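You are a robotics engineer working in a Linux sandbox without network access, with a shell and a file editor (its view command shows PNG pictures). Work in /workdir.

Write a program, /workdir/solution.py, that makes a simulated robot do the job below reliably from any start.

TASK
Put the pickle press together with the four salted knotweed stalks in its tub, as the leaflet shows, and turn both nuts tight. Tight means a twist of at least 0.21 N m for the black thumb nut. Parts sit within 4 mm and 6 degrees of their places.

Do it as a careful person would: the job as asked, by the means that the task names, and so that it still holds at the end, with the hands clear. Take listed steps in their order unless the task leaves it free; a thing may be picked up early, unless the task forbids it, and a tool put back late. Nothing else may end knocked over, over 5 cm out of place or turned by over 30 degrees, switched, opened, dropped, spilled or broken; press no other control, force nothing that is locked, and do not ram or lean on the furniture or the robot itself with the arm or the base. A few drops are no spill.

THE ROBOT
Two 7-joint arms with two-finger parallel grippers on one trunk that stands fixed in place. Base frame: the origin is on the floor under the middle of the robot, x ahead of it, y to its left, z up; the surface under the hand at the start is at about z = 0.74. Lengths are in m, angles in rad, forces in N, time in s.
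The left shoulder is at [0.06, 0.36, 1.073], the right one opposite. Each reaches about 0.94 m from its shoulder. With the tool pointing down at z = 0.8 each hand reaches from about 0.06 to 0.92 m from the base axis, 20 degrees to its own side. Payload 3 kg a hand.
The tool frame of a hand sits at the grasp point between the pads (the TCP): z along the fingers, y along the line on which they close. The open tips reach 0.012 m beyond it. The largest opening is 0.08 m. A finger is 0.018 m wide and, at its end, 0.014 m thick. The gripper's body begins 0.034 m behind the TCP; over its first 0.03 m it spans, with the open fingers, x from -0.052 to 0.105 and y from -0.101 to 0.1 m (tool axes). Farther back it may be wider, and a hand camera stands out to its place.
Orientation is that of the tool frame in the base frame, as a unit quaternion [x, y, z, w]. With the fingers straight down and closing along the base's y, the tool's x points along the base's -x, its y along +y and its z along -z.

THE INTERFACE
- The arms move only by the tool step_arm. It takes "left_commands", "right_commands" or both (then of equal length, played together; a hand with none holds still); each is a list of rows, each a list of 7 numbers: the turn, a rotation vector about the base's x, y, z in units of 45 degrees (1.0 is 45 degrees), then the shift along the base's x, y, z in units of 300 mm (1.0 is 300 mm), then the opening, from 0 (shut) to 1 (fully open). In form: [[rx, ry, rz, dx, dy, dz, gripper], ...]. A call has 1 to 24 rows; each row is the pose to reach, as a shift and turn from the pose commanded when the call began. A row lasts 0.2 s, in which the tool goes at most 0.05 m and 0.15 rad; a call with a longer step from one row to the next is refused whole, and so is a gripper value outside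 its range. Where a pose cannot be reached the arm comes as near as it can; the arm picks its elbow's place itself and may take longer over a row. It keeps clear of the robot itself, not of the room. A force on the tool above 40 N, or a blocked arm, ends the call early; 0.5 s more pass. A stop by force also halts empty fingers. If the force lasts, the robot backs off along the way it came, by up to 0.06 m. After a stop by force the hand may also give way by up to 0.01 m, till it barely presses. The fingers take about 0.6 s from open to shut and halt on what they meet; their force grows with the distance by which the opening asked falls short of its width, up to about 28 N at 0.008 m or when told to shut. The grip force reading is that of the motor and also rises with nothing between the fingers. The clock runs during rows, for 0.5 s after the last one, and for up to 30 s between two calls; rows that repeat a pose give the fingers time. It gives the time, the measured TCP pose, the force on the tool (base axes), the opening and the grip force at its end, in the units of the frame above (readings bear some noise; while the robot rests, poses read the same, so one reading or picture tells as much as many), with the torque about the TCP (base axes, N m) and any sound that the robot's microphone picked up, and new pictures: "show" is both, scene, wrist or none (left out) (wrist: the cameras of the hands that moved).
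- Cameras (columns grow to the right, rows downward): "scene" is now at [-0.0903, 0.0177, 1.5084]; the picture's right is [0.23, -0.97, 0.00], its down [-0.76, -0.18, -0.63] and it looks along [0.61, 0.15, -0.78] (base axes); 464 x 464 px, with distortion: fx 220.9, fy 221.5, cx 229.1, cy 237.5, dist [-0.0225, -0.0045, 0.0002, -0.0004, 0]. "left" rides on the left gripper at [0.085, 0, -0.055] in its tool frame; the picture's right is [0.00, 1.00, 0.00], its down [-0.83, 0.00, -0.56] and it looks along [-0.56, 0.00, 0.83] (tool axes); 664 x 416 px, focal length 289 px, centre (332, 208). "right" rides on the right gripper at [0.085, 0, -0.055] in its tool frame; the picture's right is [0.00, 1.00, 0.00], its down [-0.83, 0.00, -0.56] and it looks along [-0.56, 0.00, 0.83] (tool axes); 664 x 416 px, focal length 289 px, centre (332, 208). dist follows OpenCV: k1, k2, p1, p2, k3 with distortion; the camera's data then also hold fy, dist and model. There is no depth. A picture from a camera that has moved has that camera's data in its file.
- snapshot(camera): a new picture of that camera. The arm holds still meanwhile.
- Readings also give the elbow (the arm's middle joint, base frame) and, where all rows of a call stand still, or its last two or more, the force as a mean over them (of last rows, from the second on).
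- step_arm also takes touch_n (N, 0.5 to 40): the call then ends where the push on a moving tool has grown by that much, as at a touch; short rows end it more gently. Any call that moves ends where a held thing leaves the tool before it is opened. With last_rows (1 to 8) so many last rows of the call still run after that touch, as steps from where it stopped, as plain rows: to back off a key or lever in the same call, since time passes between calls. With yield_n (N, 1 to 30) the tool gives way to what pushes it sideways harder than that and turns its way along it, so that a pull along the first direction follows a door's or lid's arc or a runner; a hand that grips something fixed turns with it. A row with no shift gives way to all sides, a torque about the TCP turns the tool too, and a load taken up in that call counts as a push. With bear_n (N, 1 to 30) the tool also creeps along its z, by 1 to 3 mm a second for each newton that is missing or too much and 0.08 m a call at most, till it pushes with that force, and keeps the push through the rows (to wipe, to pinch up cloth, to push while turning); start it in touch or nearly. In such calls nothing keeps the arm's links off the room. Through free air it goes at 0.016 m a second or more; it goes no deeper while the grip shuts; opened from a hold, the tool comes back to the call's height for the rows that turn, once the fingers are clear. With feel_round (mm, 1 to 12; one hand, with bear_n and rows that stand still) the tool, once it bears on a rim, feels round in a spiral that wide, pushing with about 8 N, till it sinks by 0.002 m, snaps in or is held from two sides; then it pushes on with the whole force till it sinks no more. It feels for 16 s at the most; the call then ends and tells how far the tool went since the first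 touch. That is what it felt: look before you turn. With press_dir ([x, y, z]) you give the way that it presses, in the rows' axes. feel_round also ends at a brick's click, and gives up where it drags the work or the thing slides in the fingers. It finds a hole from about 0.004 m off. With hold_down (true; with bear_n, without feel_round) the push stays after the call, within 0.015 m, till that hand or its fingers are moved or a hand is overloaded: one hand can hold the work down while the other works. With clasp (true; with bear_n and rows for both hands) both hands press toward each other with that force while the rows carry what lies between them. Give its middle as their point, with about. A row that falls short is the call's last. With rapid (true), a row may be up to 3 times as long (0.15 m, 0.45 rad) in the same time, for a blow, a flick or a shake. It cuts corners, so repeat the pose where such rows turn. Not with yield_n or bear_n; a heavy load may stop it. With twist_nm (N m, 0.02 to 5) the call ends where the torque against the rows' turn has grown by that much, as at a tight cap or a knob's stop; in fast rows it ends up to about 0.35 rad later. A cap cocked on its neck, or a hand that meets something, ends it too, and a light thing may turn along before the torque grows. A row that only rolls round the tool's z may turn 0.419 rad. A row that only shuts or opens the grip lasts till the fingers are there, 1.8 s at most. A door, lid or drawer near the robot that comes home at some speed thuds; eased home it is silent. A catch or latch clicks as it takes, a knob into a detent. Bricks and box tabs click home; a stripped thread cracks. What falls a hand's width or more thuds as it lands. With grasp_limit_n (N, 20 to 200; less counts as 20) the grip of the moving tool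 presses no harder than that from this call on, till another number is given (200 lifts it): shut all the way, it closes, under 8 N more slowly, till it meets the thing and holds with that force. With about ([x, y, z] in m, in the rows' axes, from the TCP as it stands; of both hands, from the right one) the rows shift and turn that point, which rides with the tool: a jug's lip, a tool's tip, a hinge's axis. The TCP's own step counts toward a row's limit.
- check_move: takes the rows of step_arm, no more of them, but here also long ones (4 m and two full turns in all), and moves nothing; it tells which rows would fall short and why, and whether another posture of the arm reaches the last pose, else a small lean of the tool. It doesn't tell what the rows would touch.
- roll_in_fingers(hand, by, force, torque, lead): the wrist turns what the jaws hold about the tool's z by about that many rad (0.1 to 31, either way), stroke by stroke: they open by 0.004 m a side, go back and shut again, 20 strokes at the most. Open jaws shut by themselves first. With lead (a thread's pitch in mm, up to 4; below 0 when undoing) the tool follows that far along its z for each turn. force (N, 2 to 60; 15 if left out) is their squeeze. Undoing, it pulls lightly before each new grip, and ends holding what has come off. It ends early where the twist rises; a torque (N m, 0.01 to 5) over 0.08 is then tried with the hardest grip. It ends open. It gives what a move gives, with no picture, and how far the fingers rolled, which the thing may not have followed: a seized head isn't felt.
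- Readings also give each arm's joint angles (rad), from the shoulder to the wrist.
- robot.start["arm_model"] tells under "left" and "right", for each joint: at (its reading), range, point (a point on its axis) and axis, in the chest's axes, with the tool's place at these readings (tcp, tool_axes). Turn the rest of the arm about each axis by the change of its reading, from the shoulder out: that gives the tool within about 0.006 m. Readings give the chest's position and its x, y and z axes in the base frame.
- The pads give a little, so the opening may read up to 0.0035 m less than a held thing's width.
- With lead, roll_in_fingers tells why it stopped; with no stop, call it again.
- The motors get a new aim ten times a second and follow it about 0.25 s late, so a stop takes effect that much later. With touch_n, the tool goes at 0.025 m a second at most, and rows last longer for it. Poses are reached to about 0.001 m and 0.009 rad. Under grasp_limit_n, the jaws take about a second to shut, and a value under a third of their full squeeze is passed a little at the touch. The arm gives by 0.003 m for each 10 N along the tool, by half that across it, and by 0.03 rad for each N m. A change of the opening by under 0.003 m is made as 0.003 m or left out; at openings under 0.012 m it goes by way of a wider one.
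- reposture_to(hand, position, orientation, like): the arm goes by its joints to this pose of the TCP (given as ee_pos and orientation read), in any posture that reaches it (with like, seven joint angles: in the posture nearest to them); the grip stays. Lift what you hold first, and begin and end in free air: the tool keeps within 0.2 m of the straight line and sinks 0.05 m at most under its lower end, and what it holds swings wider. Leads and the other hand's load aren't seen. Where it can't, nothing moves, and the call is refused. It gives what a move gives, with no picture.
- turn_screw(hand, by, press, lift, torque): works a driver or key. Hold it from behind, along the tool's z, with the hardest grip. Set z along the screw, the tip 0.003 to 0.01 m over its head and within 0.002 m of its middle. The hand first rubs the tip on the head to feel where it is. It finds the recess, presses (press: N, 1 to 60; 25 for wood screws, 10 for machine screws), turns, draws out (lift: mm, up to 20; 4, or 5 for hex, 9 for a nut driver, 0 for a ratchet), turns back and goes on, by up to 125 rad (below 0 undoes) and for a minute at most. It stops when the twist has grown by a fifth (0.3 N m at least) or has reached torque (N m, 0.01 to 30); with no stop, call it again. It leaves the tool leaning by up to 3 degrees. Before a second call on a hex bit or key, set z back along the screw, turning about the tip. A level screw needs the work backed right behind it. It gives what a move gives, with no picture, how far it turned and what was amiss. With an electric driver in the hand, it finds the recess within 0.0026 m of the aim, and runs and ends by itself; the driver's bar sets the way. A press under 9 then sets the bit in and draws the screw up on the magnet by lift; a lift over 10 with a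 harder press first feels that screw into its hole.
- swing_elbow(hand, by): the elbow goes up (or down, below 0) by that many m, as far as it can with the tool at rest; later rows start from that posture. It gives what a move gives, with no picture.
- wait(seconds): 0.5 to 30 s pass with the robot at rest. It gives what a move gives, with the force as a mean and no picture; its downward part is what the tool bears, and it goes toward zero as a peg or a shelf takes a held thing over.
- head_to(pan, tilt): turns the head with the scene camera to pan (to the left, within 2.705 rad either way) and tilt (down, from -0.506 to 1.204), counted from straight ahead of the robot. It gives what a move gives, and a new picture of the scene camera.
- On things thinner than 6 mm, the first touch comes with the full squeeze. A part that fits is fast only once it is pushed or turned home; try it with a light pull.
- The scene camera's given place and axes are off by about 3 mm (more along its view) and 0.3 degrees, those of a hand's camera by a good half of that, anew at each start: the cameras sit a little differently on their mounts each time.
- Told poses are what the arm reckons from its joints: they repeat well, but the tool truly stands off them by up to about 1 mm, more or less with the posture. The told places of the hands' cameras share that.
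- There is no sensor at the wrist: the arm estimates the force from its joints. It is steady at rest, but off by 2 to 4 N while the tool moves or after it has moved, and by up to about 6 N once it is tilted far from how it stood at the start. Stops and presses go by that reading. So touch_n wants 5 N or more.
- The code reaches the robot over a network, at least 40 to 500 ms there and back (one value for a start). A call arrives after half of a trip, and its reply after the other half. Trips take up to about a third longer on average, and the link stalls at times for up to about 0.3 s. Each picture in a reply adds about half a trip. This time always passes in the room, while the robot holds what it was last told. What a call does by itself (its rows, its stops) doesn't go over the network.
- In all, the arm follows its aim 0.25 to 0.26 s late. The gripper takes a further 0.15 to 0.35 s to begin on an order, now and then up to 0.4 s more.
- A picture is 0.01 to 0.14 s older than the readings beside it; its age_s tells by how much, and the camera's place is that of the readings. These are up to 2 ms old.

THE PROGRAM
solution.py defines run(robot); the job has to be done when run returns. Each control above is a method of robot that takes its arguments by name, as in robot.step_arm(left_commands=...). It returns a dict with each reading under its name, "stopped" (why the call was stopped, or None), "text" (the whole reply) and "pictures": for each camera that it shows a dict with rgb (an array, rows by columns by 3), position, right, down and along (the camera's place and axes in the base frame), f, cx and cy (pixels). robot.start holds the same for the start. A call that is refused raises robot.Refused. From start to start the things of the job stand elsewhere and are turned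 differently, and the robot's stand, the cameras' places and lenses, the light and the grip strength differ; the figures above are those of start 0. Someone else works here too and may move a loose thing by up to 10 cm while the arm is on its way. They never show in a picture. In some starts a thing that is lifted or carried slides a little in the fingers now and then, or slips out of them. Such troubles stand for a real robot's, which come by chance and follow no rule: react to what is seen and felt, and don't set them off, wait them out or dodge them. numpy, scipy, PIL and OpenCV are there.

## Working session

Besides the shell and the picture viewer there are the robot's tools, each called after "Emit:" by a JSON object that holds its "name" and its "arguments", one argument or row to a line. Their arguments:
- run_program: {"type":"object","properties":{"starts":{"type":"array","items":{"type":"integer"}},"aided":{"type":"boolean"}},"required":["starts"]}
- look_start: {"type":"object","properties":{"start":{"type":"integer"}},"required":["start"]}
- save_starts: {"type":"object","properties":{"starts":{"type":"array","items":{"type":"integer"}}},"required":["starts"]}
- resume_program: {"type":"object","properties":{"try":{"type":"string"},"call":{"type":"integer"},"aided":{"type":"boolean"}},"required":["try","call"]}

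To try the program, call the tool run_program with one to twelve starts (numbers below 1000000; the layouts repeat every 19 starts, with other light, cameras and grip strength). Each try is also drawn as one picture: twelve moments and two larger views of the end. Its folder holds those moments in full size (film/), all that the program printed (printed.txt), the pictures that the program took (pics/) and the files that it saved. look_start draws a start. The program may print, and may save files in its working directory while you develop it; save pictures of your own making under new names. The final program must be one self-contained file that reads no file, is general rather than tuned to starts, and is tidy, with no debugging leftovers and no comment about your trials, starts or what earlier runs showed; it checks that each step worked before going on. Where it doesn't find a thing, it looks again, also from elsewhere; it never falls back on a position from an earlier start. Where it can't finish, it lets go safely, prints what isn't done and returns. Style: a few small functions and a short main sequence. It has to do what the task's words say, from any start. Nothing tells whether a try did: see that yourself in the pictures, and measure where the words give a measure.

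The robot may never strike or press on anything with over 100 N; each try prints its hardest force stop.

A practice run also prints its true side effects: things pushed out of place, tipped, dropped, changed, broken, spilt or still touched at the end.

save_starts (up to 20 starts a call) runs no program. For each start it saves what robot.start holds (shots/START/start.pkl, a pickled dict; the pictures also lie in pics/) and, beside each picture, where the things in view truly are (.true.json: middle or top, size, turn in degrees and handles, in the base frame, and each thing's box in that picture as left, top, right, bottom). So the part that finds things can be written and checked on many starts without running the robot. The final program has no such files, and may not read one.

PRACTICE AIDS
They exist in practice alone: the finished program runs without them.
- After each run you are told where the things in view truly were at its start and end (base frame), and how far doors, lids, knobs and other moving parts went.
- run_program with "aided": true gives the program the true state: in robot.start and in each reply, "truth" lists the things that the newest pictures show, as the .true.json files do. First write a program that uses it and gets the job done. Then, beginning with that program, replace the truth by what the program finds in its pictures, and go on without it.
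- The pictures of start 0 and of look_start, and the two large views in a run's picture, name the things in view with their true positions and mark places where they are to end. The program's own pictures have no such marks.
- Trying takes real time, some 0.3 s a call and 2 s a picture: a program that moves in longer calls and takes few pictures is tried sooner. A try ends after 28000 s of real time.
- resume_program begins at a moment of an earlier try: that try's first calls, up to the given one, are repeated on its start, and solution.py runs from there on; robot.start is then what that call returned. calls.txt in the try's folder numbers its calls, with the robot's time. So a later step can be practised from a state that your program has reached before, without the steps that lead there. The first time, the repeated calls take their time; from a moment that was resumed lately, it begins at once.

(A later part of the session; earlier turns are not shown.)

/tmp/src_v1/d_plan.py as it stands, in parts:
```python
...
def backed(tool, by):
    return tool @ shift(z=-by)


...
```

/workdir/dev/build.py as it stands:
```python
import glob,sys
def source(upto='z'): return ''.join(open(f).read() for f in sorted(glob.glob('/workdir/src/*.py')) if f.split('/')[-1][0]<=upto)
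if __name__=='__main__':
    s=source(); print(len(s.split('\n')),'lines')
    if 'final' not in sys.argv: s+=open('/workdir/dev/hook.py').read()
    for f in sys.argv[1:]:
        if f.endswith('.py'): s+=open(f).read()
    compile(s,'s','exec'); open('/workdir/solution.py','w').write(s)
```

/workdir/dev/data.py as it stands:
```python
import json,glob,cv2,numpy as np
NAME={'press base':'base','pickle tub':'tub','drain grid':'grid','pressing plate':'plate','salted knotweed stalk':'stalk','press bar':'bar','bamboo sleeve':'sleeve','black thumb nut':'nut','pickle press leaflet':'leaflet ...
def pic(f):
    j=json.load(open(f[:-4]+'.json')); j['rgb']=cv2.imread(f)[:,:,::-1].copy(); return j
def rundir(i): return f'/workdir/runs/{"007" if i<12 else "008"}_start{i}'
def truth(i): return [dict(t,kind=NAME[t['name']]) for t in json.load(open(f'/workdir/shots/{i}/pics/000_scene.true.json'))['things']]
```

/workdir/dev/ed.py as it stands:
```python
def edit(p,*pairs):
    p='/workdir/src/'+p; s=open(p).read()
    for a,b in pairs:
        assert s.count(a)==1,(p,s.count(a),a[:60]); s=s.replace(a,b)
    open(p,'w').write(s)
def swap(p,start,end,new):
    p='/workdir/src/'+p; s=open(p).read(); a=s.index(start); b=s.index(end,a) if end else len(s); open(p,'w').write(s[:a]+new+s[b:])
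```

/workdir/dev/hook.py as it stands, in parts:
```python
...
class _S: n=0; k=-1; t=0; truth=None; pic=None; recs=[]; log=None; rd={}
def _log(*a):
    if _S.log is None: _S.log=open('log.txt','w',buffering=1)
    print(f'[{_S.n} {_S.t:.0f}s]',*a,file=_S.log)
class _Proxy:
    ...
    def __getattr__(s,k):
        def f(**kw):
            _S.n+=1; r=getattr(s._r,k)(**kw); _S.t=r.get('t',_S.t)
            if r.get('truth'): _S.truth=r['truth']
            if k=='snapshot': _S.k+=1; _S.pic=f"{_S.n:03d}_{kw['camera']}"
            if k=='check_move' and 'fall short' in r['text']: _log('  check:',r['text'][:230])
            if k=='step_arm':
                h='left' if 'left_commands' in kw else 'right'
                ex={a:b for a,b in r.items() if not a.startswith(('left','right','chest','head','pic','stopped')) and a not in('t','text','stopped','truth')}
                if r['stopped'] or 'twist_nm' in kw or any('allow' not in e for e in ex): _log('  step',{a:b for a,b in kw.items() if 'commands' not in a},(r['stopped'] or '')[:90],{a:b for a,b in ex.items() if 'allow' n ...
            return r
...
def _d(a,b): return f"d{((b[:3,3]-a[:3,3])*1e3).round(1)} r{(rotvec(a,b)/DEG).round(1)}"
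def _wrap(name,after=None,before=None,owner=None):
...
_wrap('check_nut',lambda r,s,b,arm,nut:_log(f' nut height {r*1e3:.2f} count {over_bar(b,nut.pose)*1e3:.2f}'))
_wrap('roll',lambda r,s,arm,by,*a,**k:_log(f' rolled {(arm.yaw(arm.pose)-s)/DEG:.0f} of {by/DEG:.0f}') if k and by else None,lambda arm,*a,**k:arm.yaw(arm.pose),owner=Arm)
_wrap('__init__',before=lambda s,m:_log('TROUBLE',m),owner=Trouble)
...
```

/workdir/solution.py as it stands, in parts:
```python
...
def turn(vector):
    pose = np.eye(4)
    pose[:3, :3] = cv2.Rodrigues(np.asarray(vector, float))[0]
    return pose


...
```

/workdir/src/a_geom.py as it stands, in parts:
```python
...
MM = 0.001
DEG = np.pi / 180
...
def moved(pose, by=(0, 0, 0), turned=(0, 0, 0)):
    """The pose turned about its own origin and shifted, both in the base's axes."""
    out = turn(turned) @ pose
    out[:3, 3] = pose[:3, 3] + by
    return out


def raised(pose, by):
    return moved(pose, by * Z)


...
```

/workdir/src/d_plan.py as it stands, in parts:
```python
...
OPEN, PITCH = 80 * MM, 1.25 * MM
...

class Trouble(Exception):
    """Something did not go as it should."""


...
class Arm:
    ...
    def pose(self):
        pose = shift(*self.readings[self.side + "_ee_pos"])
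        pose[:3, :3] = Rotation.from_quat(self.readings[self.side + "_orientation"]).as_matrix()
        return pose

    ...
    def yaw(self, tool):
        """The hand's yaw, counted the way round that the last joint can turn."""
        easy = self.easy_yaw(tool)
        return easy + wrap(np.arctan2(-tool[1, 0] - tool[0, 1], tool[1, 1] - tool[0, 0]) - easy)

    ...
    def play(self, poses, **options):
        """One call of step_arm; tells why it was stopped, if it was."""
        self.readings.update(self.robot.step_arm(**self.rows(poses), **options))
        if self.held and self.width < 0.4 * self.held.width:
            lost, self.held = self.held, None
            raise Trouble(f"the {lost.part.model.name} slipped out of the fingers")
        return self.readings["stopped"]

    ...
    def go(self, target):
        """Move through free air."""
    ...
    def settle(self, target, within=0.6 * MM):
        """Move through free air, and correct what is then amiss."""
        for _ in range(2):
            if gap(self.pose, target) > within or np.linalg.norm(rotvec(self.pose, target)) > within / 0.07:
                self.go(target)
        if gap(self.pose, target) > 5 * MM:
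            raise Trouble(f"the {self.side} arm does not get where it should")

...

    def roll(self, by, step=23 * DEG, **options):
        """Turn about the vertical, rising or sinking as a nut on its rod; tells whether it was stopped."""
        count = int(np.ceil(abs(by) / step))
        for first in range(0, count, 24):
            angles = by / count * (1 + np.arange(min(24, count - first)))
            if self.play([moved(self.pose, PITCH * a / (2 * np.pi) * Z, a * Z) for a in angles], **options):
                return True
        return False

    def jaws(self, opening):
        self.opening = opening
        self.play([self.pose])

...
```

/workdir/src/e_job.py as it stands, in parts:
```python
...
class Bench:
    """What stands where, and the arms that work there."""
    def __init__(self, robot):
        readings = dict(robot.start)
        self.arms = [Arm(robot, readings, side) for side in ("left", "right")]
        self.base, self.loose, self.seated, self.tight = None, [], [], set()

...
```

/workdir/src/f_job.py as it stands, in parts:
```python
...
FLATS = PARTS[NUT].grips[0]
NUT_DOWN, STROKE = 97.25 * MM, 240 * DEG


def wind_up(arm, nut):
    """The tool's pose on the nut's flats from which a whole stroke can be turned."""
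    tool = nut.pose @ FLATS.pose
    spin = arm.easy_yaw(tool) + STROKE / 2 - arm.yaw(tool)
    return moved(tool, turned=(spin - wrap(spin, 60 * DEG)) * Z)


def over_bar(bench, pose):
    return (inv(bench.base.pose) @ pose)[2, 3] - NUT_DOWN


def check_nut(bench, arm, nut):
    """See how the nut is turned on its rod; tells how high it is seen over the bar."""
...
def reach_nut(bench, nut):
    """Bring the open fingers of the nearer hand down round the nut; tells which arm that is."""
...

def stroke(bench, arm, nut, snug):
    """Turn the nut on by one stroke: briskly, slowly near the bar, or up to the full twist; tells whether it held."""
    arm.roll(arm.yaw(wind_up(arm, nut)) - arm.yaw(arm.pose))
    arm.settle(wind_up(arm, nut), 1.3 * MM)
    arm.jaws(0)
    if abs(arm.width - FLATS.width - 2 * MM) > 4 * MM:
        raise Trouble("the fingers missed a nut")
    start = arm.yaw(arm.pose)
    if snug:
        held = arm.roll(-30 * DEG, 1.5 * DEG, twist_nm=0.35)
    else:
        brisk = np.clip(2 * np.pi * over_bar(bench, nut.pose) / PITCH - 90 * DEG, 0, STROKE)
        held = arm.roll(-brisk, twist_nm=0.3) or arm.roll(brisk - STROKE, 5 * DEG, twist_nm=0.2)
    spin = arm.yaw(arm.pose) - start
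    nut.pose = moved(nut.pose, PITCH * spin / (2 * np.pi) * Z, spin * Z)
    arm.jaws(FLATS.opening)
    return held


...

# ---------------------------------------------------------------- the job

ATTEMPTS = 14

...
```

```bash
cd /workdir && python3 dev/t_plan.py 2>&1 | cut -c1-260
```

```text
0 8s tubLg0:0.2 griLg0:1.5 staLg0:2.2 staLg0:2.2 staLg0:2.2 staLg0:2.3 plaLg0:0.1 sleLg0:1.2 VIA-sleRg5:9.1(41,48) sleRg1:1.2(12,12) barRg0:0.9 nutRg0:0.1 nutRg0:0.2
1 8s tubLg0:0.2 griLg2:2.8(13,12) staLg0:2.1 staLg0:2.2 staLg0:2.3 staLg0:2.3 plaLg0:0.3 sleLg1:1.4(12,12) sleRg0:1.4 barRg10:0.9 nutRg0:0.1 nutLg0:0.8
2 8s tubLg0:0.3 VIA-griLg4:3.3(25,25) griLg0:1.4 staLg0:2.2 staLg0:2.2 staLg0:2.3 staLg0:2.4 plaRg0:1.0 sleRg0:0.9 sleRg0:0.9 barRg0:0.5 nutRg0:0.1 nutLg6:4.5(25,25)
3 7s tubLg0:0.3 griRg5:3.9 staRg0:2.4 staLg0:2.8 staLg0:2.3 staLg0:4.0(30,0) plaRg0:0.9 sleRg0:0.9 sleRg0:0.9 barRg0:0.4 nutRg0:0.1 nutRg0:0.2
4 8s tubLg0:0.4 griRg0:3.2 staRg0:2.3 staRg0:2.5 staRg0:2.7 staLg0:3.1 plaLg0:0.6 sleLg1:1.3(12,12) sleRg0:1.4 barRg0:0.8 nutRg0:0.2 nutLg0:1.0
5 7s tubLg0:0.3 griLg0:3.0(6,1) staLg0:2.2 staLg0:2.2 staLg0:2.3 staLg0:2.8 plaRg0:0.9 sleRg0:0.9 sleRg0:1.0 barRg0:0.5 nutRg0:0.1 nutRg0:0.2
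6 8s tubLg0:0.2 griLg0:1.6 staLg0:2.3 staLg0:2.4 staLg0:2.6 staRg1:4.8(31,0) plaLg0:0.6 sleLg1:1.3(12,12) sleRg0:1.4 barRg0:0.4 nutRg0:0.2 nutLg0:0.7
7 8s tubLg0:0.2 griLg0:1.5 staLg0:2.1 staLg0:2.2 staLg0:2.2 staLg16:6.2(12,12) plaLg0:0.3 sleLg1:1.2(12,12) sleRg0:1.4 barRg0:0.3 nutRg0:0.1 nutRg0:0.2
8 7s tubLg0:0.2(4,0) griLg0:1.4 staLg0:2.2 staLg0:2.4 staLg0:2.2 staLg0:2.4 plaLg0:0.3 sleRg0:1.4 sleRg0:1.0 barRg0:0.5 nutRg0:0.1 nutRg0:0.2
9 8s tubLg0:0.3 griLg2:2.6(11,12) staLg0:2.2 staLg1:3.1(15,0) staLg0:2.4 staLg2:5.0(0,15) plaLg0:0.3 sleLg1:1.3(12,12) sleRg0:1.4 barRg0:0.4 nutRg0:0.1 nutRg0:0.2
10 12s SHUT-stalk VIA-staRg2:3.4 tubLg0:0.7(4,0) griLg2:3.2(18,12) staLg0:2.2 staLg0:2.4 staRg0:2.8 staRg0:2.4 plaRg0:0.3 sleRg0:0.9 VIA-sleRg7:0.8 VIA-sleRg5:8.3(42,48) sleRg0:1.3 barRg0:0.3 nutRg0:0.3 nutLg0:1.5
11 8s tubLg0:0.3 griLg0:1.6 staLg0:2.1 staLg0:2.1 staLg1:2.7 staLg0:3.1(7,0) plaLg0:0.3 sleRg0:1.4 sleRg1:1.1(12,12) barRg0:0.3 nutRg0:0.1 nutRg0:0.5
12 7s tubLg0:0.3 griRg5:3.3 staRg0:2.6 staRg0:2.7 staLg0:2.8 staLg0:2.6(15,0) plaLg10:0.8 sleLg0:1.1 sleRg0:1.4 barRg0:0.5 nutRg0:0.1 nutRg0:0.2
13 7s tubLg0:0.3 griLg2:2.9(12,12) staLg0:2.3 staLg0:2.3 staLg0:2.3 staLg0:2.3 plaRg0:0.8 sleRg0:0.9 sleRg0:0.9 barRg0:0.4 nutRg0:0.3 nutLg0:0.8
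14 9s tubLg5:1.4 griLg0:1.9 staLg0:2.5 staLg0:2.6 staLg0:3.3(15,0) staLg0:4.5(15,0) plaLg0:0.5 sleRg0:1.4 VIA-sleRg7:1.0 VIA-sleRg5:7.7(42,48) sleRg0:1.0 barRg0:0.4 nutRg0:0.1 nutRg0:0.2
15 8s tubLg0:0.3(8,0) griLg0:1.6 staLg0:2.3 staLg0:2.3 staLg0:2.3 staLg0:2.4 plaRg0:0.7 sleRg0:0.9 sleRg0:0.9 barRg0:0.4 nutRg2:0.8(12,12) nutRg2:0.8(12,12)
16 8s tubLg0:0.4 griLg0:1.5 staLg0:2.2 staLg0:2.3 staLg0:2.7 staRg0:4.9(30,0) plaRg0:0.3 sleRg0:0.9 sleRg0:0.9 barRg0:0.4 nutRg0:0.0 nutRg0:0.1
17 8s tubLg0:0.3 griLg0:1.6 staLg0:2.3 staLg0:2.7(11,0) staLg1:3.6 staLg0:5.0(30,0) plaLg0:0.4 sleRg0:1.4 sleRg0:0.9 barRg0:0.5 nutRg0:0.1 nutRg0:0.1
18 7s tubLg5:0.7(5,0) griLg0:1.8(9,0) staLg0:2.3 staLg0:2.3 staLg0:2.7(15,0) staLg0:2.9(15,0) plaLg0:0.3 sleRg0:1.4 sleRg0:1.0 barRg0:0.4 nutRg0:0.2 nutRg0:0.3
```

```bash
cd /workdir && cat > /tmp/x.py <<'EOF'


def run(robot):
    b = Bench(robot); arm = b.arms[1]; arm.opening = 0
    def say(s):
        r = arm.readings
        tr = robot.snapshot(camera='right').get('truth') or []
        print(s, r['stopped'] and r['stopped'][:40], 'F', r['right_wrist_force'], 'T', r['right_wrist_torque'][2], 'yaw %.1f' % (arm.yaw(arm.pose) / DEG), 'z', arm.pose[2, 3],
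              [(t['name'][-4:], t['yaw'], t['centre']) for t in tr if t['name'] in ('press base',)])
    say('start')
    for k in range(3):
        arm.play([raised(arm.pose, -3 * MM)]); say('pressed')
        arm.roll(-30 * DEG, 1.5 * DEG, twist_nm=0.35); say('rolled')
        arm.play([raised(arm.pose, 3 * MM)]); say('eased')
        arm.jaws(46 * MM); say('open')
        arm.jaws(0)
    arm.jaws(46 * MM); arm.go(raised(arm.pose, .05))
EOF
python3 dev/build.py final /tmp/x.py
```

```text
1528 lines
```

Emit:
{"name": "resume_program", "arguments": {
  "try": "runs/012_start27",
  "call": 613,
  "aided": true
}}

```text
start 27: the program ran to its end; ended at 776 s after 30 calls; force stops 0; side effects: none; picture: runs/014_start27/film.png
truly, at the start (base frame, m): press base middle [0.512, -0.003, 0.798], turned -88.0 degrees; pickle tub middle [0.646, 0.358, 0.768], turned -178.0 degrees; drain grid middle [0.375, 0.445, 0.758], turned 99.0 degrees; pressing plate middle [0.404, 0.279, 0.767], turned -90.0 degrees; salted knotweed stalk middle [0.504, 0.23, 0.757], turned -87.0 degrees; salted knotweed stalk middle [0.611, 0.17, 0.757], turned 0.0 degrees; salted knotweed stalk middle [0.56, 0.234, 0.757], turned -87.0 degrees; salted knotweed stalk middle [0.518, 0.381, 0.757], turned 166.0 degrees; press bar middle [0.522, -0.257, 0.757], turned 172.0 degrees; bamboo sleeve middle [0.644, -0.134, 0.771], turned -85.0 degrees; bamboo sleeve middle [0.516, -0.19, 0.78], turned -86.0 degrees; black thumb nut middle [0.451, -0.195, 0.757], turned 94.0 degrees; black thumb nut middle [0.372, -0.093, 0.748], turned 160.0 degrees; pickling board middle [0.486, 0.304, 0.749], turned -87.0 degrees; fittings board middle [0.483, -0.222, 0.753],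 turned -86.0 degrees; pickle press leaflet middle [0.817, -0.022, 0.873], turned -79.0 degrees
truly, at the end (base frame, m): press base middle [0.562, -0.012, 0.798], turned -116.0 degrees; pickle tub middle [0.563, -0.012, 0.782], turned 64.0 degrees; drain grid middle [0.563, -0.013, 0.773], turned 64.0 degrees; pressing plate middle [0.562, -0.013, 0.803], turned -116.0 degrees; salted knotweed stalk middle [0.544, -0.048, 0.776], turned 154.0 degrees; salted knotweed stalk middle [0.557, -0.024, 0.776], turned -26.0 degrees; salted knotweed stalk middle [0.58, 0.021, 0.776], turned 154.0 degrees; salted knotweed stalk middle [0.568, -0.001, 0.776], turned 154.0 degrees; press bar middle [0.562, -0.012, 0.829], turned -116.0 degrees; bamboo sleeve middle [0.598, 0.062, 0.791], turned -112.0 degrees; bamboo sleeve middle [0.526, -0.086, 0.791], turned -141.0 degrees; black thumb nut middle [0.525, -0.087, 0.846], turned -1.0 degrees; black thumb nut middle [0.598, 0.063, 0.853], turned 154.0 degrees; fittings board middle [0.483, -0.222, 0.753], turned -86.0 degrees; pickle press leaflet middle [0.817, -0.022, 0.873], turned -79.0 degrees; pickling board middle [0.486, 0.304, 0.749], turned -87.0 degrees
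start None F [0.9, -2.8, 0.8] T -0.26 yaw 222.1 z 0.8554 [('base', -87.0, [0.521, -0.003, 0.798])]
pressed None F [-3.3, -4.2, 9.6] T -0.27 yaw 222.1 z 0.8554 [('base', -87.0, [0.521, -0.003, 0.798])]
rolled stopped in row 3 (right hand): the torqu F [0.7, -0.9, 1.0] T -0.45 yaw 219.3 z 0.8553 [('base', -87.0, [0.521, -0.003, 0.798])]
eased None F [0.1, 2.0, -5.1] T -0.13 yaw 219.3 z 0.8562 [('base', -87.0, [0.521, -0.003, 0.798])]
open None F [-0.2, 1.4, 0.5] T -0.08 yaw 219.4 z 0.8553 [('base', -87.0, [0.521, -0.003, 0.798])]
pressed None F [-3.3, 0.1, 5.8] T -0.17 yaw 219.4 z 0.8552 [('base', -87.0, [0.522, -0.003, 0.798])]
rolled None F [1.7, 3.3, 0.7] T -0.03 yaw 189.8 z 0.8549 [('base', -107.0, [0.55, -0.007, 0.798])]
eased None F [-0.7, 2.0, -5.6] T -0.07 yaw 189.6 z 0.8558 [('base', -107.0, [0.55, -0.007, 0.798])]
open None F [-0.3, 0.2, 0.4] T -0.15 yaw 189.8 z 0.855 [('base', -107.0, [0.55, -0.008, 0.798])]
pressed None F [-2.8, -3.6, 1.3] T 0.08 yaw 189.8 z 0.8549 [('base', -107.0, [0.551, -0.007, 0.798])]
rolled stopped in row 9 (right hand): the torqu F [-1.7, -3.9, 1.3] T -0.18 yaw 178.2 z 0.8548 [('base', -116.0, [0.562, -0.011, 0.798])]
eased None F [1.4, 1.2, -6.1] T -0.19 yaw 178.1 z 0.8559 [('base', -116.0, [0.562, -0.012, 0.798])]
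open None F [0.5, 0.3, 0.4] T -0.07 yaw 178.2 z 0.8564 [('base', -116.0, [0.562, -0.012, 0.798])]
```

```bash
cd /workdir && cat > /tmp/x.py <<'EOF'


def run(robot):
    b = Bench(robot); arm = b.arms[1]; arm.opening = 0
    def say(s):
        r = arm.readings
        tr = robot.snapshot(camera='right').get('truth') or []
        print(s, r['stopped'] and r['stopped'][:40], 'F', r['right_wrist_force'], 'T', r['right_wrist_torque'][2], 'yaw %.1f' % (arm.yaw(arm.pose) / DEG), 'z', arm.pose[2, 3], 't', r['t'],
              [(t['yaw'], t['centre']) for t in tr if t['name'] in ('press base',)])
    say('start')
    for k in range(4):
        arm.roll(-30 * DEG, 1.5 * DEG, twist_nm=0.35, bear_n=12); say('rolled')
        if k == 0: print(arm.readings['text'][:900])
        arm.jaws(46 * MM); say('open')
        arm.jaws(0)
    arm.jaws(46 * MM); arm.go(raised(arm.pose, .05))
EOF
python3 dev/build.py final /tmp/x.py
```

```text
1528 lines
```

Emit:
{"name": "resume_program", "arguments": {
  "try": "runs/012_start27",
  "call": 613,
  "aided": true
}}

```text
start 27: the program ran to its end; ended at 763 s after 23 calls; force stops 0; side effects: none; picture: runs/015_start27/film.png
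truly, at the start (base frame, m): press base middle [0.512, -0.003, 0.798], turned -88.0 degrees; pickle tub middle [0.646, 0.358, 0.768], turned -178.0 degrees; drain grid middle [0.375, 0.445, 0.758], turned 99.0 degrees; pressing plate middle [0.404, 0.279, 0.767], turned -90.0 degrees; salted knotweed stalk middle [0.504, 0.23, 0.757], turned -87.0 degrees; salted knotweed stalk middle [0.611, 0.17, 0.757], turned 0.0 degrees; salted knotweed stalk middle [0.56, 0.234, 0.757], turned -87.0 degrees; salted knotweed stalk middle [0.518, 0.381, 0.757], turned 166.0 degrees; press bar middle [0.522, -0.257, 0.757], turned 172.0 degrees; bamboo sleeve middle [0.644, -0.134, 0.771], turned -85.0 degrees; bamboo sleeve middle [0.516, -0.19, 0.78], turned -86.0 degrees; black thumb nut middle [0.451, -0.195, 0.757], turned 94.0 degrees; black thumb nut middle [0.372, -0.093, 0.748], turned 160.0 degrees; pickling board middle [0.486, 0.304, 0.749], turned -87.0 degrees; fittings board middle [0.483, -0.222, 0.753], turned -86.0 degrees; pickle press leaflet middle [0.817, -0.022, 0.873], turned -79.0 degrees
truly, at the end (base frame, m): press base middle [0.521, -0.003, 0.798], turned -87.0 degrees; pickle tub middle [0.522, -0.002, 0.782], turned 93.0 degrees; drain grid middle [0.522, -0.004, 0.773], turned 93.0 degrees; pressing plate middle [0.521, -0.004, 0.803], turned -87.0 degrees; press bar middle [0.522, -0.003, 0.829], turned -87.0 degrees; bamboo sleeve middle [0.517, 0.079, 0.791], turned -82.0 degrees; bamboo sleeve middle [0.527, -0.086, 0.791], turned -111.0 degrees; black thumb nut middle [0.526, -0.086, 0.846], turned 37.0 degrees; black thumb nut middle [0.517, 0.08, 0.853], turned -176.0 degrees; fittings board middle [0.483, -0.222, 0.753], turned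 -86.0 degrees; pickle press leaflet middle [0.817, -0.022, 0.873], turned -79.0 degrees; pickling board middle [0.486, 0.304, 0.749], turned -87.0 degrees
start None F [0.9, -2.8, 0.8] T -0.26 yaw 222.1 z 0.8554 t 743.2 [(-87.0, [0.521, -0.003, 0.798])]
rolled stopped in row 3 (right hand): the torqu F [0.1, -0.4, 3.4] T -0.21 yaw 221.4 z 0.8553 t 744.5 [(-87.0, [0.521, -0.003, 0.798])]
t: 744.5
left_ee_pos: [0.4094, 0.5995, 1.0503]
left_orientation: [0.0, 1.0, -0.001, -0.003]
left_wrist_force: [0.7, -2.3, 2.7]
left_wrist_torque: [0.18, -0.06, -0.1]
left_gripper_width: 0.0378
left_gripper_force: 0.1
left_joint angles: [-0.805, -0.354, 0.195, 2.496, 0.079, 1.0, -0.663]
left_elbow: [0.048, 0.325, 1.3969]
right_ee_pos: [0.5261, -0.0857, 0.8553]
right_orientation: [0.935, 0.353, 0.001, 0.003]
right_wrist_force: [0.1, -0.4, 3.4]
right_wrist_torque: [-0.52, 0.02, -0.21]
right_gripper_width: 0.0278
right_gripper_force: 42.9
right_joint angles: [-0.283, 0.478, 0.794, 2.227, -0.585, 0.648, -2.929]
right_elbow: [0.265, -0.3589, 1.3271]
right joints allow a turn about the tool's z of: [6.109, -1.047]
chest position: [-0.0, 0.0, 1.073]
chest axes: [[1.0, 0.0, 0.0], [0.0, 1.0, 0.0], [0.0, 0.0, 1.0]]
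head pan, tilt: [0.215, 0.934]
stopped in row 3 (right hand): the torque grew by the
open None F [0.4, 0.7, 0.9] T -0.15 yaw 221.4 z 0.8553 t 745.9 [(-87.0, [0.521, -0.003, 0.798])]
rolled stopped in row 2 (right hand): the torqu F [0.1, 0.1, 1.4] T -0.27 yaw 220.9 z 0.8553 t 748.8 [(-87.0, [0.521, -0.003, 0.798])]
open None F [-0.2, 0.9, 0.3] T -0.05 yaw 221.0 z 0.8553 t 750.2 [(-87.0, [0.521, -0.003, 0.798])]
rolled stopped in row 4 (right hand): the torqu F [1.8, 0.5, 0.3] T -0.25 yaw 217.4 z 0.8553 t 753.6 [(-87.0, [0.521, -0.003, 0.798])]
open None F [0.2, 1.2, 0.2] T -0.11 yaw 217.4 z 0.8552 t 755.0 [(-87.0, [0.521, -0.003, 0.798])]
rolled stopped in row 3 (right hand): the torqu F [-1.7, 0.2, 3.5] T -0.28 yaw 217.0 z 0.8552 t 758.0 [(-87.0, [0.521, -0.003, 0.798])]
open None F [0.3, 0.9, 0.0] T -0.06 yaw 217.1 z 0.8552 t 759.4 [(-87.0, [0.521, -0.003, 0.798])]
```

```bash
cd /workdir && cat > /tmp/x.py <<'EOF'


def run(robot):
    b = Bench(robot); arm = b.arms[1]; arm.opening = 0
    def say(s):
        r = arm.readings
        tr = robot.snapshot(camera='right').get('truth') or []
        snd = [l for l in r['text'].split('\n') if 'sound' in l or 'heard' in l or 'crack' in l]
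        print(s, (r['stopped'] or '')[:20], 'Fz', r['right_wrist_force'][2], 'T', r['right_wrist_torque'][2], 'yaw %.1f' % (arm.yaw(arm.pose) / DEG), 'z %.4f' % arm.pose[2, 3], 'w', arm.width,
              [(t['yaw']) for t in tr if t['name'] in ('press base', 'black thumb nut')], snd or '')
    say('start')
    def step(a, down=3.5):
        p = arm.pose
        arm.play([raised(p, -down * MM)] * 2 + [moved(p, -down * MM * Z, a * DEG * k / 3 * Z) for k in (1, 2, 3, 3, 3, 3)])
    step(12); say('undo'); step(12); say('undo')
    for k in range(16):
        step(-3); say(k)
        if 'crack' in arm.readings['text']: break
    arm.jaws(46 * MM); say('open'); arm.go(raised(arm.pose, .05))
EOF
python3 dev/build.py final /tmp/x.py
```

```text
1528 lines
```

Emit:
{"name": "resume_program", "arguments": {
  "try": "runs/012_start27",
  "call": 613,
  "aided": true
}}

```text
start 27: the program ran to its end; ended at 786 s after 40 calls; force stops 4, the hardest at 42 N; side effects: none; picture: runs/016_start27/film.png
truly, at the start (base frame, m): press base middle [0.512, -0.003, 0.798], turned -88.0 degrees; pickle tub middle [0.646, 0.358, 0.768], turned -178.0 degrees; drain grid middle [0.375, 0.445, 0.758], turned 99.0 degrees; pressing plate middle [0.404, 0.279, 0.767], turned -90.0 degrees; salted knotweed stalk middle [0.504, 0.23, 0.757], turned -87.0 degrees; salted knotweed stalk middle [0.611, 0.17, 0.757], turned 0.0 degrees; salted knotweed stalk middle [0.56, 0.234, 0.757], turned -87.0 degrees; salted knotweed stalk middle [0.518, 0.381, 0.757], turned 166.0 degrees; press bar middle [0.522, -0.257, 0.757], turned 172.0 degrees; bamboo sleeve middle [0.644, -0.134, 0.771], turned -85.0 degrees; bamboo sleeve middle [0.516, -0.19, 0.78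], turned -86.0 degrees; black thumb nut middle [0.451, -0.195, 0.757], turned 94.0 degrees; black thumb nut middle [0.372, -0.093, 0.748], turned 160.0 degrees; pickling board middle [0.486, 0.304, 0.749], turned -87.0 degrees; fittings board middle [0.483, -0.222, 0.753], turned -86.0 degrees; pickle press leaflet middle [0.817, -0.022, 0.873], turned -79.0 degrees
truly, at the end (base frame, m): press base middle [0.524, -0.003, 0.798], turned -86.0 degrees; pickle tub middle [0.525, -0.002, 0.782], turned 94.0 degrees; drain grid middle [0.525, -0.003, 0.773], turned 94.0 degrees; pressing plate middle [0.524, -0.003, 0.803], turned -86.0 degrees; press bar middle [0.525, -0.003, 0.829], turned -86.0 degrees; bamboo sleeve middle [0.518, 0.08, 0.791], turned -82.0 degrees; bamboo sleeve middle [0.53, -0.085, 0.791], turned -110.0 degrees; black thumb nut middle [0.53, -0.085, 0.846], turned 30.0 degrees; black thumb nut middle [0.518, 0.08, 0.853], turned -176.0 degrees; fittings board middle [0.483, -0.222, 0.753], turned -86.0 degrees; pickle press leaflet middle [0.817, -0.022, 0.873], turned -79.0 degrees; pickling board middle [0.486, 0.304, 0.749], turned -87.0 degrees
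start  Fz 0.8 T -0.26 yaw 222.1 z 0.8554 w 0.0278 [-87.0, 43.0, -176.0] 
undo  Fz 10.8 T -0.14 yaw 234.3 z 0.8553 w 0.0278 [-87.0, 54.0, -176.0] 
undo  Fz 18.7 T -0.21 yaw 246.2 z 0.8554 w 0.0278 [-87.0, 66.0, -176.0] 
0  Fz 26.6 T -0.21 yaw 243.3 z 0.8553 w 0.0278 [-87.0, 64.0, -176.0] 
1 stopped in row 3 (ri Fz 1.1 T -0.12 yaw 243.2 z 0.8552 w 0.0278 [-87.0, 63.0, -176.0] 
2  Fz 11.9 T -0.02 yaw 240.6 z 0.8552 w 0.0278 [-87.0, 61.0, -176.0] 
3  Fz 19.8 T 0.02 yaw 237.5 z 0.8552 w 0.0278 [-87.0, 58.0, -176.0] 
4  Fz 30.3 T -0.03 yaw 234.7 z 0.8551 w 0.0278 [-87.0, 55.0, -176.0] 
5 stopped in row 3 (ri Fz 0.4 T 0.02 yaw 234.8 z 0.8552 w 0.0278 [-86.0, 55.0, -176.0] 
6  Fz 9.6 T 0.06 yaw 232.0 z 0.8552 w 0.0278 [-86.0, 52.0, -176.0] 
7  Fz 16.8 T 0.24 yaw 228.9 z 0.8551 w 0.0278 [-86.0, 49.0, -176.0] 
8  Fz 27.2 T 0.27 yaw 226.1 z 0.8550 w 0.0278 [-86.0, 46.0, -176.0] 
9 stopped in row 8 (ri Fz 0.1 T -0.06 yaw 223.2 z 0.8548 w 0.028 [-86.0, 44.0, -176.0] 
10  Fz 12.8 T -0.03 yaw 220.5 z 0.8548 w 0.028 [-86.0, 41.0, -176.0] 
11  Fz 19.4 T 0.37 yaw 217.7 z 0.8547 w 0.028 [-86.0, 38.0, -176.0] 
12  Fz 29.5 T 0.21 yaw 214.6 z 0.8545 w 0.028 [-86.0, 35.0, -176.0] 
13 stopped in row 3 (ri Fz -0.2 T -0.03 yaw 214.7 z 0.8545 w 0.028 [-86.0, 35.0, -175.0] 
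14  Fz 8.1 T 0.11 yaw 211.9 z 0.8544 w 0.028 [-86.0, 33.0, -176.0] 
15  Fz 17.6 T -0.06 yaw 209.3 z 0.8543 w 0.028 [-86.0, 30.0, -176.0] 
open  Fz -0.6 T -0.09 yaw 209.2 z 0.8543 w 0.046 [-86.0, 30.0, -176.0]
```

```bash
cd /workdir && cat > /tmp/x.py <<'EOF'


def run(robot):
    b = Bench(robot); arm = b.arms[1]; arm.opening = 0
    def tr():
        return [(t['yaw']) for t in robot.snapshot(camera='right').get('truth') or [] if t['name'] in ('press base', 'black thumb nut')]
    arm.jaws(46 * MM); arm.play([moved(arm.pose, turned=20 * DEG * k * Z) for k in range(1, 10)]); arm.jaws(0)
    arm.play([moved(arm.pose, turned=6 * DEG * k * Z) for k in range(1, 11)])
    arm.play([raised(arm.pose, -6 * MM)] * 2)
    print(tr())
    for k in range(7):
        out = []
        for j in range(8):
            arm.play([moved(arm.pose, turned=-3 * DEG * Z)])
            r = arm.readings; out.append(r['right_wrist_torque'][2])
            if r['stopped'] or 'crack' in r['text']: print(r['text'][-400:])
        print(out, 'mean %.2f' % np.mean(out), 'F', r['right_wrist_force'], 'yaw %.1f' % (arm.yaw(arm.pose) / DEG), 'z %.4f' % arm.pose[2, 3], arm.width, tr())
    arm.play([raised(arm.pose, 5 * MM)] * 2)
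    arm.jaws(46 * MM); arm.go(raised(arm.pose, .05))
EOF
python3 dev/build.py final /tmp/x.py
```

```text
1528 lines
```

Emit:
{"name": "resume_program", "arguments": {
  "try": "runs/012_start27",
  "call": 613,
  "aided": true
}}

```text
start 27: the program ran to its end; ended at 800 s after 72 calls; force stops 0; side effects: none; picture: runs/017_start27/film.png
truly, at the start (base frame, m): press base middle [0.512, -0.003, 0.798], turned -88.0 degrees; pickle tub middle [0.646, 0.358, 0.768], turned -178.0 degrees; drain grid middle [0.375, 0.445, 0.758], turned 99.0 degrees; pressing plate middle [0.404, 0.279, 0.767], turned -90.0 degrees; salted knotweed stalk middle [0.504, 0.23, 0.757], turned -87.0 degrees; salted knotweed stalk middle [0.611, 0.17, 0.757], turned 0.0 degrees; salted knotweed stalk middle [0.56, 0.234, 0.757], turned -87.0 degrees; salted knotweed stalk middle [0.518, 0.381, 0.757], turned 166.0 degrees; press bar middle [0.522, -0.257, 0.757], turned 172.0 degrees; bamboo sleeve middle [0.644, -0.134, 0.771], turned -85.0 degrees; bamboo sleeve middle [0.516, -0.19, 0.78], turned -86.0 degrees; black thumb nut middle [0.451, -0.195, 0.757], turned 94.0 degrees; black thumb nut middle [0.372, -0.093, 0.748], turned 160.0 degrees; pickling board middle [0.486, 0.304, 0.749], turned -87.0 degrees; fittings board middle [0.483, -0.222, 0.753], turned -86.0 degrees; pickle press leaflet middle [0.817, -0.022, 0.873], turned -79.0 degrees
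truly, at the end (base frame, m): press base middle [0.581, -0.134, 0.798], turned 139.0 degrees; pickle tub middle [0.582, -0.135, 0.782], turned -41.0 degrees; drain grid middle [0.582, -0.135, 0.773], turned -41.0 degrees; pressing plate middle [0.583, -0.134, 0.803], turned 139.0 degrees; press bar middle [0.58, -0.134, 0.829], turned 139.0 degrees; bamboo sleeve middle [0.519, -0.08, 0.791], turned 114.0 degrees; black thumb nut middle [0.519, -0.079, 0.846], turned -120.0 degrees; fittings board middle [0.453, -0.265, 0.753], turned -102.0 degrees; pickle press leaflet middle [0.817, -0.022, 0.873], turned -79.0 degrees; pickling board middle [0.486, 0.304, 0.749], turned -87.0 degrees
[-88.0, 41.0, -178.0]
[0.19, 0.33, 0.22, 0.25, 0.27, 0.24, 0.42, 0.09] mean 0.25 F [-4.5, 0.9, 1.8] yaw -99.8 z 0.8562 0.0278 [-95.0, 21.0, 175.0]
[0.23, 0.01, 0.11, 0.11, 0.19, 0.09, -0.04, 0.13] mean 0.10 F [1.2, 5.7, 0.1] yaw 236.1 z 0.8562 0.0278 [-114.0, -3.0, 156.0]
[0.13, 0.15, 0.14, 0.09, 0.05, 0.12, 0.33, 0.29] mean 0.16 F [0.1, 1.2, 3.0] yaw 212.0 z 0.8559 0.0278 [-135.0, -26.0, 136.0]
[0.3, 0.12, 0.42, 0.03, 0.25, 0.15, 0.35, 0.1] mean 0.21 F [3.1, 2.2, 1.0] yaw 188.1 z 0.8559 0.028 [-156.0, -50.0, 115.0]
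[0.12, 0.21, 0.41, 0.62, 0.36, 0.18, 0.3, 0.19] mean 0.30 F [3.9, 2.2, 0.3] yaw 164.3 z 0.8559 0.028 [-177.0, -73.0, 94.0]
[0.3, 0.4, 0.21, 0.37, 0.27, 0.4, 0.38, 0.41] mean 0.34 F [2.0, 1.0, 1.0] yaw 140.7 z 0.8559 0.0282 [162.0, -96.0, 72.0]
[0.64, 0.31, 0.34, 0.49, 0.32, 0.16, 0.24, 0.29] mean 0.35 F [4.6, 2.4, -0.4] yaw 116.5 z 0.8560 0.0284 [139.0, -120.0, 50.0]
```

```bash
cd /workdir && cat > /tmp/x.py <<'EOF'


def run(robot):
    b = Bench(robot); arm = b.arms[1]; arm.opening = 0
    def tr():
        return [(t['yaw']) for t in robot.snapshot(camera='right').get('truth') or [] if t['name'] in ('press base', 'black thumb nut')]
    arm.play([moved(arm.pose, turned=5 * DEG * k * Z) for k in range(1, 11)])
    arm.play([arm.pose] * 8, bear_n=20)
    print(tr(), arm.readings['right_wrist_force'])
    for k in range(11):
        out = []; fs = []
        for j in range(6):
            arm.play([moved(arm.pose, turned=-2 * DEG * Z)], bear_n=20)
            r = arm.readings; out.append(r['right_wrist_torque'][2]); fs.append(r['right_wrist_force'][2])
            if r['stopped'] or 'crack' in r['text']: print(r['text'][-300:])
        t = tr()
        print(out, 'mean %.2f' % np.mean(out), 'Fz %.0f' % np.mean(fs), 'yaw %.1f' % (arm.yaw(arm.pose) / DEG), 'z %.4f' % arm.pose[2, 3], arm.width, t)
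        if t[0] < -100: break
    arm.jaws(46 * MM); arm.go(raised(arm.pose, .05))
EOF
python3 dev/build.py final /tmp/x.py
```

```text
1528 lines
```

Emit:
{"name": "resume_program", "arguments": {
  "try": "runs/012_start27",
  "call": 613,
  "aided": true
}}

```text
start 27: the program ran to its end; ended at 808 s after 82 calls; force stops 0; side effects: none; picture: runs/018_start27/film.png
truly, at the start (base frame, m): press base middle [0.512, -0.003, 0.798], turned -88.0 degrees; pickle tub middle [0.646, 0.358, 0.768], turned -178.0 degrees; drain grid middle [0.375, 0.445, 0.758], turned 99.0 degrees; pressing plate middle [0.404, 0.279, 0.767], turned -90.0 degrees; salted knotweed stalk middle [0.504, 0.23, 0.757], turned -87.0 degrees; salted knotweed stalk middle [0.611, 0.17, 0.757], turned 0.0 degrees; salted knotweed stalk middle [0.56, 0.234, 0.757], turned -87.0 degrees; salted knotweed stalk middle [0.518, 0.381, 0.757], turned 166.0 degrees; press bar middle [0.522, -0.257, 0.757], turned 172.0 degrees; bamboo sleeve middle [0.644, -0.134, 0.771], turned -85.0 degrees; bamboo sleeve middle [0.516, -0.19, 0.78], turned -86.0 degrees; black thumb nut middle [0.451, -0.195, 0.757], turned 94.0 degrees; black thumb nut middle [0.372, -0.093, 0.748], turned 160.0 degrees; pickling board middle [0.486, 0.304, 0.749], turned -87.0 degrees; fittings board middle [0.483, -0.222, 0.753], turned -86.0 degrees; pickle press leaflet middle [0.817, -0.022, 0.873], turned -79.0 degrees
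truly, at the end (base frame, m): press base middle [0.522, -0.002, 0.798], turned -87.0 degrees; pickle tub middle [0.522, -0.001, 0.782], turned 92.0 degrees; drain grid middle [0.522, -0.003, 0.773], turned 92.0 degrees; pressing plate middle [0.521, -0.003, 0.803], turned -88.0 degrees; press bar middle [0.522, -0.002, 0.829], turned -87.0 degrees; bamboo sleeve middle [0.518, 0.08, 0.791], turned -83.0 degrees; bamboo sleeve middle [0.526, -0.085, 0.791], turned -112.0 degrees; black thumb nut middle [0.525, -0.085, 0.846], turned 7.0 degrees; black thumb nut middle [0.518, 0.081, 0.853], turned -177.0 degrees; fittings board middle [0.483, -0.222, 0.753], turned -86.0 degrees; pickle press leaflet middle [0.817, -0.022, 0.873], turned -79.0 degrees; pickling board middle [0.486, 0.304, 0.749], turned -87.0 degrees
[-87.0, 93.0, -177.0] [-5.1, -3.2, 19.6]
[-0.19, -0.16, -0.17, 0.0, -0.08, -0.2] mean -0.13 Fz 20 yaw -99.7 z 0.8553 0.0278 [-87.0, 81.0, -177.0]
[-0.02, -0.05, -0.14, -0.11, -0.17, -0.01] mean -0.08 Fz 20 yaw 248.1 z 0.8553 0.0278 [-87.0, 68.0, -177.0]
[-0.08, -0.07, -0.13, -0.02, 0.05, 0.07] mean -0.03 Fz 20 yaw 236.7 z 0.8553 0.0278 [-87.0, 57.0, -177.0]
[0.05, 0.16, -0.06, 0.04, 0.18, 0.11] mean 0.08 Fz 21 yaw 225.0 z 0.8551 0.0278 [-87.0, 45.0, -177.0]
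[0.03, 0.1, 0.21, 0.11, 0.34, -0.02] mean 0.13 Fz 21 yaw 213.2 z 0.8545 0.0278 [-87.0, 34.0, -177.0]
[0.55, 0.69, 0.4, 0.24, 0.48, 0.66] mean 0.50 Fz 19 yaw 201.6 z 0.8545 0.028 [-87.0, 23.0, -177.0]
[0.69, 0.83, 0.87, 0.68, 0.96, 1.0] mean 0.84 Fz 20 yaw 190.1 z 0.8544 0.0284 [-87.0, 13.0, -177.0]
[0.97, 0.93, 0.95, 0.65, 0.97, 0.83] mean 0.88 Fz 19 yaw 177.9 z 0.8548 0.0304 [-87.0, 10.0, -177.0]
[0.77, 0.58, 0.58, 0.8, 0.67, 0.59] mean 0.67 Fz 20 yaw 165.6 z 0.8547 0.0316 [-87.0, 8.0, -177.0]
[0.49, 0.49, 0.12, 0.66, 0.3, 0.34] mean 0.40 Fz 21 yaw 152.9 z 0.8548 0.0318 [-87.0, 7.0, -177.0]
[0.36, 0.27, 0.21, 0.16, 0.04, -0.02] mean 0.17 Fz 20 yaw 140.6 z 0.8546 0.0306 [-87.0, 7.0, -177.0]
```

```bash
cd /workdir && cat > /tmp/e2.py <<'EOF'
exec(open('dev/ed.py').read())
edit('d_plan.py',
 ('''    def roll(self, by, step=23 * DEG, **options):
        """Turn about the vertical, rising or sinking as a nut on its rod; tells whether it was stopped."""
        count = int(np.ceil(abs(by) / step))
        for first in range(0, count, 24):
            angles = by / count * (1 + np.arange(min(24, count - first)))
            if self.play([moved(self.pose, PITCH * a / (2 * np.pi) * Z, a * Z) for a in angles], **options):
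                return True
        return False
''','''    def roll(self, by, **options):
        """Turn about the vertical, rising or sinking as a nut on its rod; tells why it was stopped, if it was."""
        angles = np.linspace(0, by, int(abs(by) / (23 * DEG)) + 2)[1:]
        return self.play([screwed(self.pose, a) for a in angles], **options)

    def twist(self, by, **options):
        """The torque against a small clockwise turn."""
        self.roll(-by, **options)
        return self.readings[self.side + "_wrist_torque"][2]
'''),
 ('''class Trouble(Exception):''','''def screwed(pose, by):
    return moved(pose, PITCH * by / (2 * np.pi) * Z, by * Z)


class Trouble(Exception):'''))
edit('e_job.py',("self.base, self.loose, self.seated, self.tight = None, [], [], set()","self.base, self.loose, self.seated = None, [], []"))
edit('f_job.py',("NUT_DOWN, STROKE = 97.25 * MM, 240 * DEG\n","NUT_DOWN, STROKE = 97.25 * MM, 240 * DEG\nTWIST = 0.5                            # N m: the 0.21 that is asked for, and a margin for the reading's scatter\n"))
swap('f_job.py','def stroke','# ---------------------------------------------------------------- the job','''def draw_up(arm, last_yaw, idle):
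    """Turn the nut in small steps, bearing on it so that the press stays put; tells whether it got tight."""
    arm.play([arm.pose] * 6, bear_n=20)
    twists, tight = [], False
    while not tight and arm.yaw(arm.pose) > last_yaw and len(twists) < 100:
        slack = len(twists) > 2 and max(twists[-2:]) < 0.2
        twists.append(arm.twist((6 if slack else 2) * DEG, bear_n=20) - idle)
        tight = sum(twists[-3:]) > 3 * TWIST
    arm.play([arm.pose] * 5, bear_n=1)
    return tight


def stroke(bench, arm, nut, idle):
    """Turn the nut on by one stroke, briskly till it nears the bar; tells whether it got tight."""
    arm.roll(arm.yaw(wind_up(arm, nut)) - arm.yaw(arm.pose))
    arm.settle(wind_up(arm, nut), 1.3 * MM)
    arm.jaws(0)
    if abs(arm.width - FLATS.width - 2 * MM) > 4 * MM:
        raise Trouble("the fingers missed a nut")
    start = arm.yaw(arm.pose)
    brisk = np.clip(2 * np.pi * over_bar(bench, nut.pose) / PITCH - 90 * DEG, 0, STROKE)
    near = arm.roll(-brisk, twist_nm=0.3) or brisk < STROKE
    tight = near and draw_up(arm, start - STROKE, idle)
    nut.pose = screwed(nut.pose, arm.yaw(arm.pose) - start)
    arm.jaws(FLATS.opening)
    return tight


def tighten(bench, nut):
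    """Screw a nut down till it is tight, and see that it has come down on the bar."""
    arm = reach_nut(bench, nut)
    idle = np.mean([arm.twist(2 * DEG) for _ in range(6)])
    if not any(stroke(bench, arm, nut, idle) for _ in range(16)):
        raise Trouble("a nut turns without getting tight")
    arm.go(backed(arm.pose, 45 * MM))
    if check_nut(bench, arm, nut) > 2.5 * MM:
        raise Trouble("a nut is stuck above the bar")


''')
s=open('dev/hook.py').read()
a=s.index("_wrap('roll'"); b=s.index('\n',a)
s=s[:a]+"""_S.tw=[]
_wrap('twist',lambda r,s,arm,by,**k:_S.tw.append((by/DEG,r)),owner=Arm)
_wrap('draw_up',lambda r,s,arm,last,idle:_log(f' draw_up {r} idle {idle:.2f} turned {(s-arm.yaw(arm.pose))/DEG:.0f}',' '.join(f'{t-idle:.2f}'+"'"*(b>3) for b,t in _S.tw[-14:]),'w',arm.width,'Fz',arm.readings[arm.side+'_wrist_force'][2]),lambda arm,*a:(_S.tw.clear(),arm.yaw(arm.pose))[1])
_wrap('lead_in',lambda r,s,arm,tool:_log(' lead_in',r,_d(tool,arm.pose)))"""+s[b:]
s=s.replace("if r['stopped'] or 'twist_nm' in kw or any","if r['stopped'] or any")
open('dev/hook.py','w').write(s)
EOF
python3 /tmp/e2.py && python3 dev/build.py && sed -i 's/^ATTEMPTS = 14/ATTEMPTS = 6/' solution.py
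```

```text
1537 lines
```

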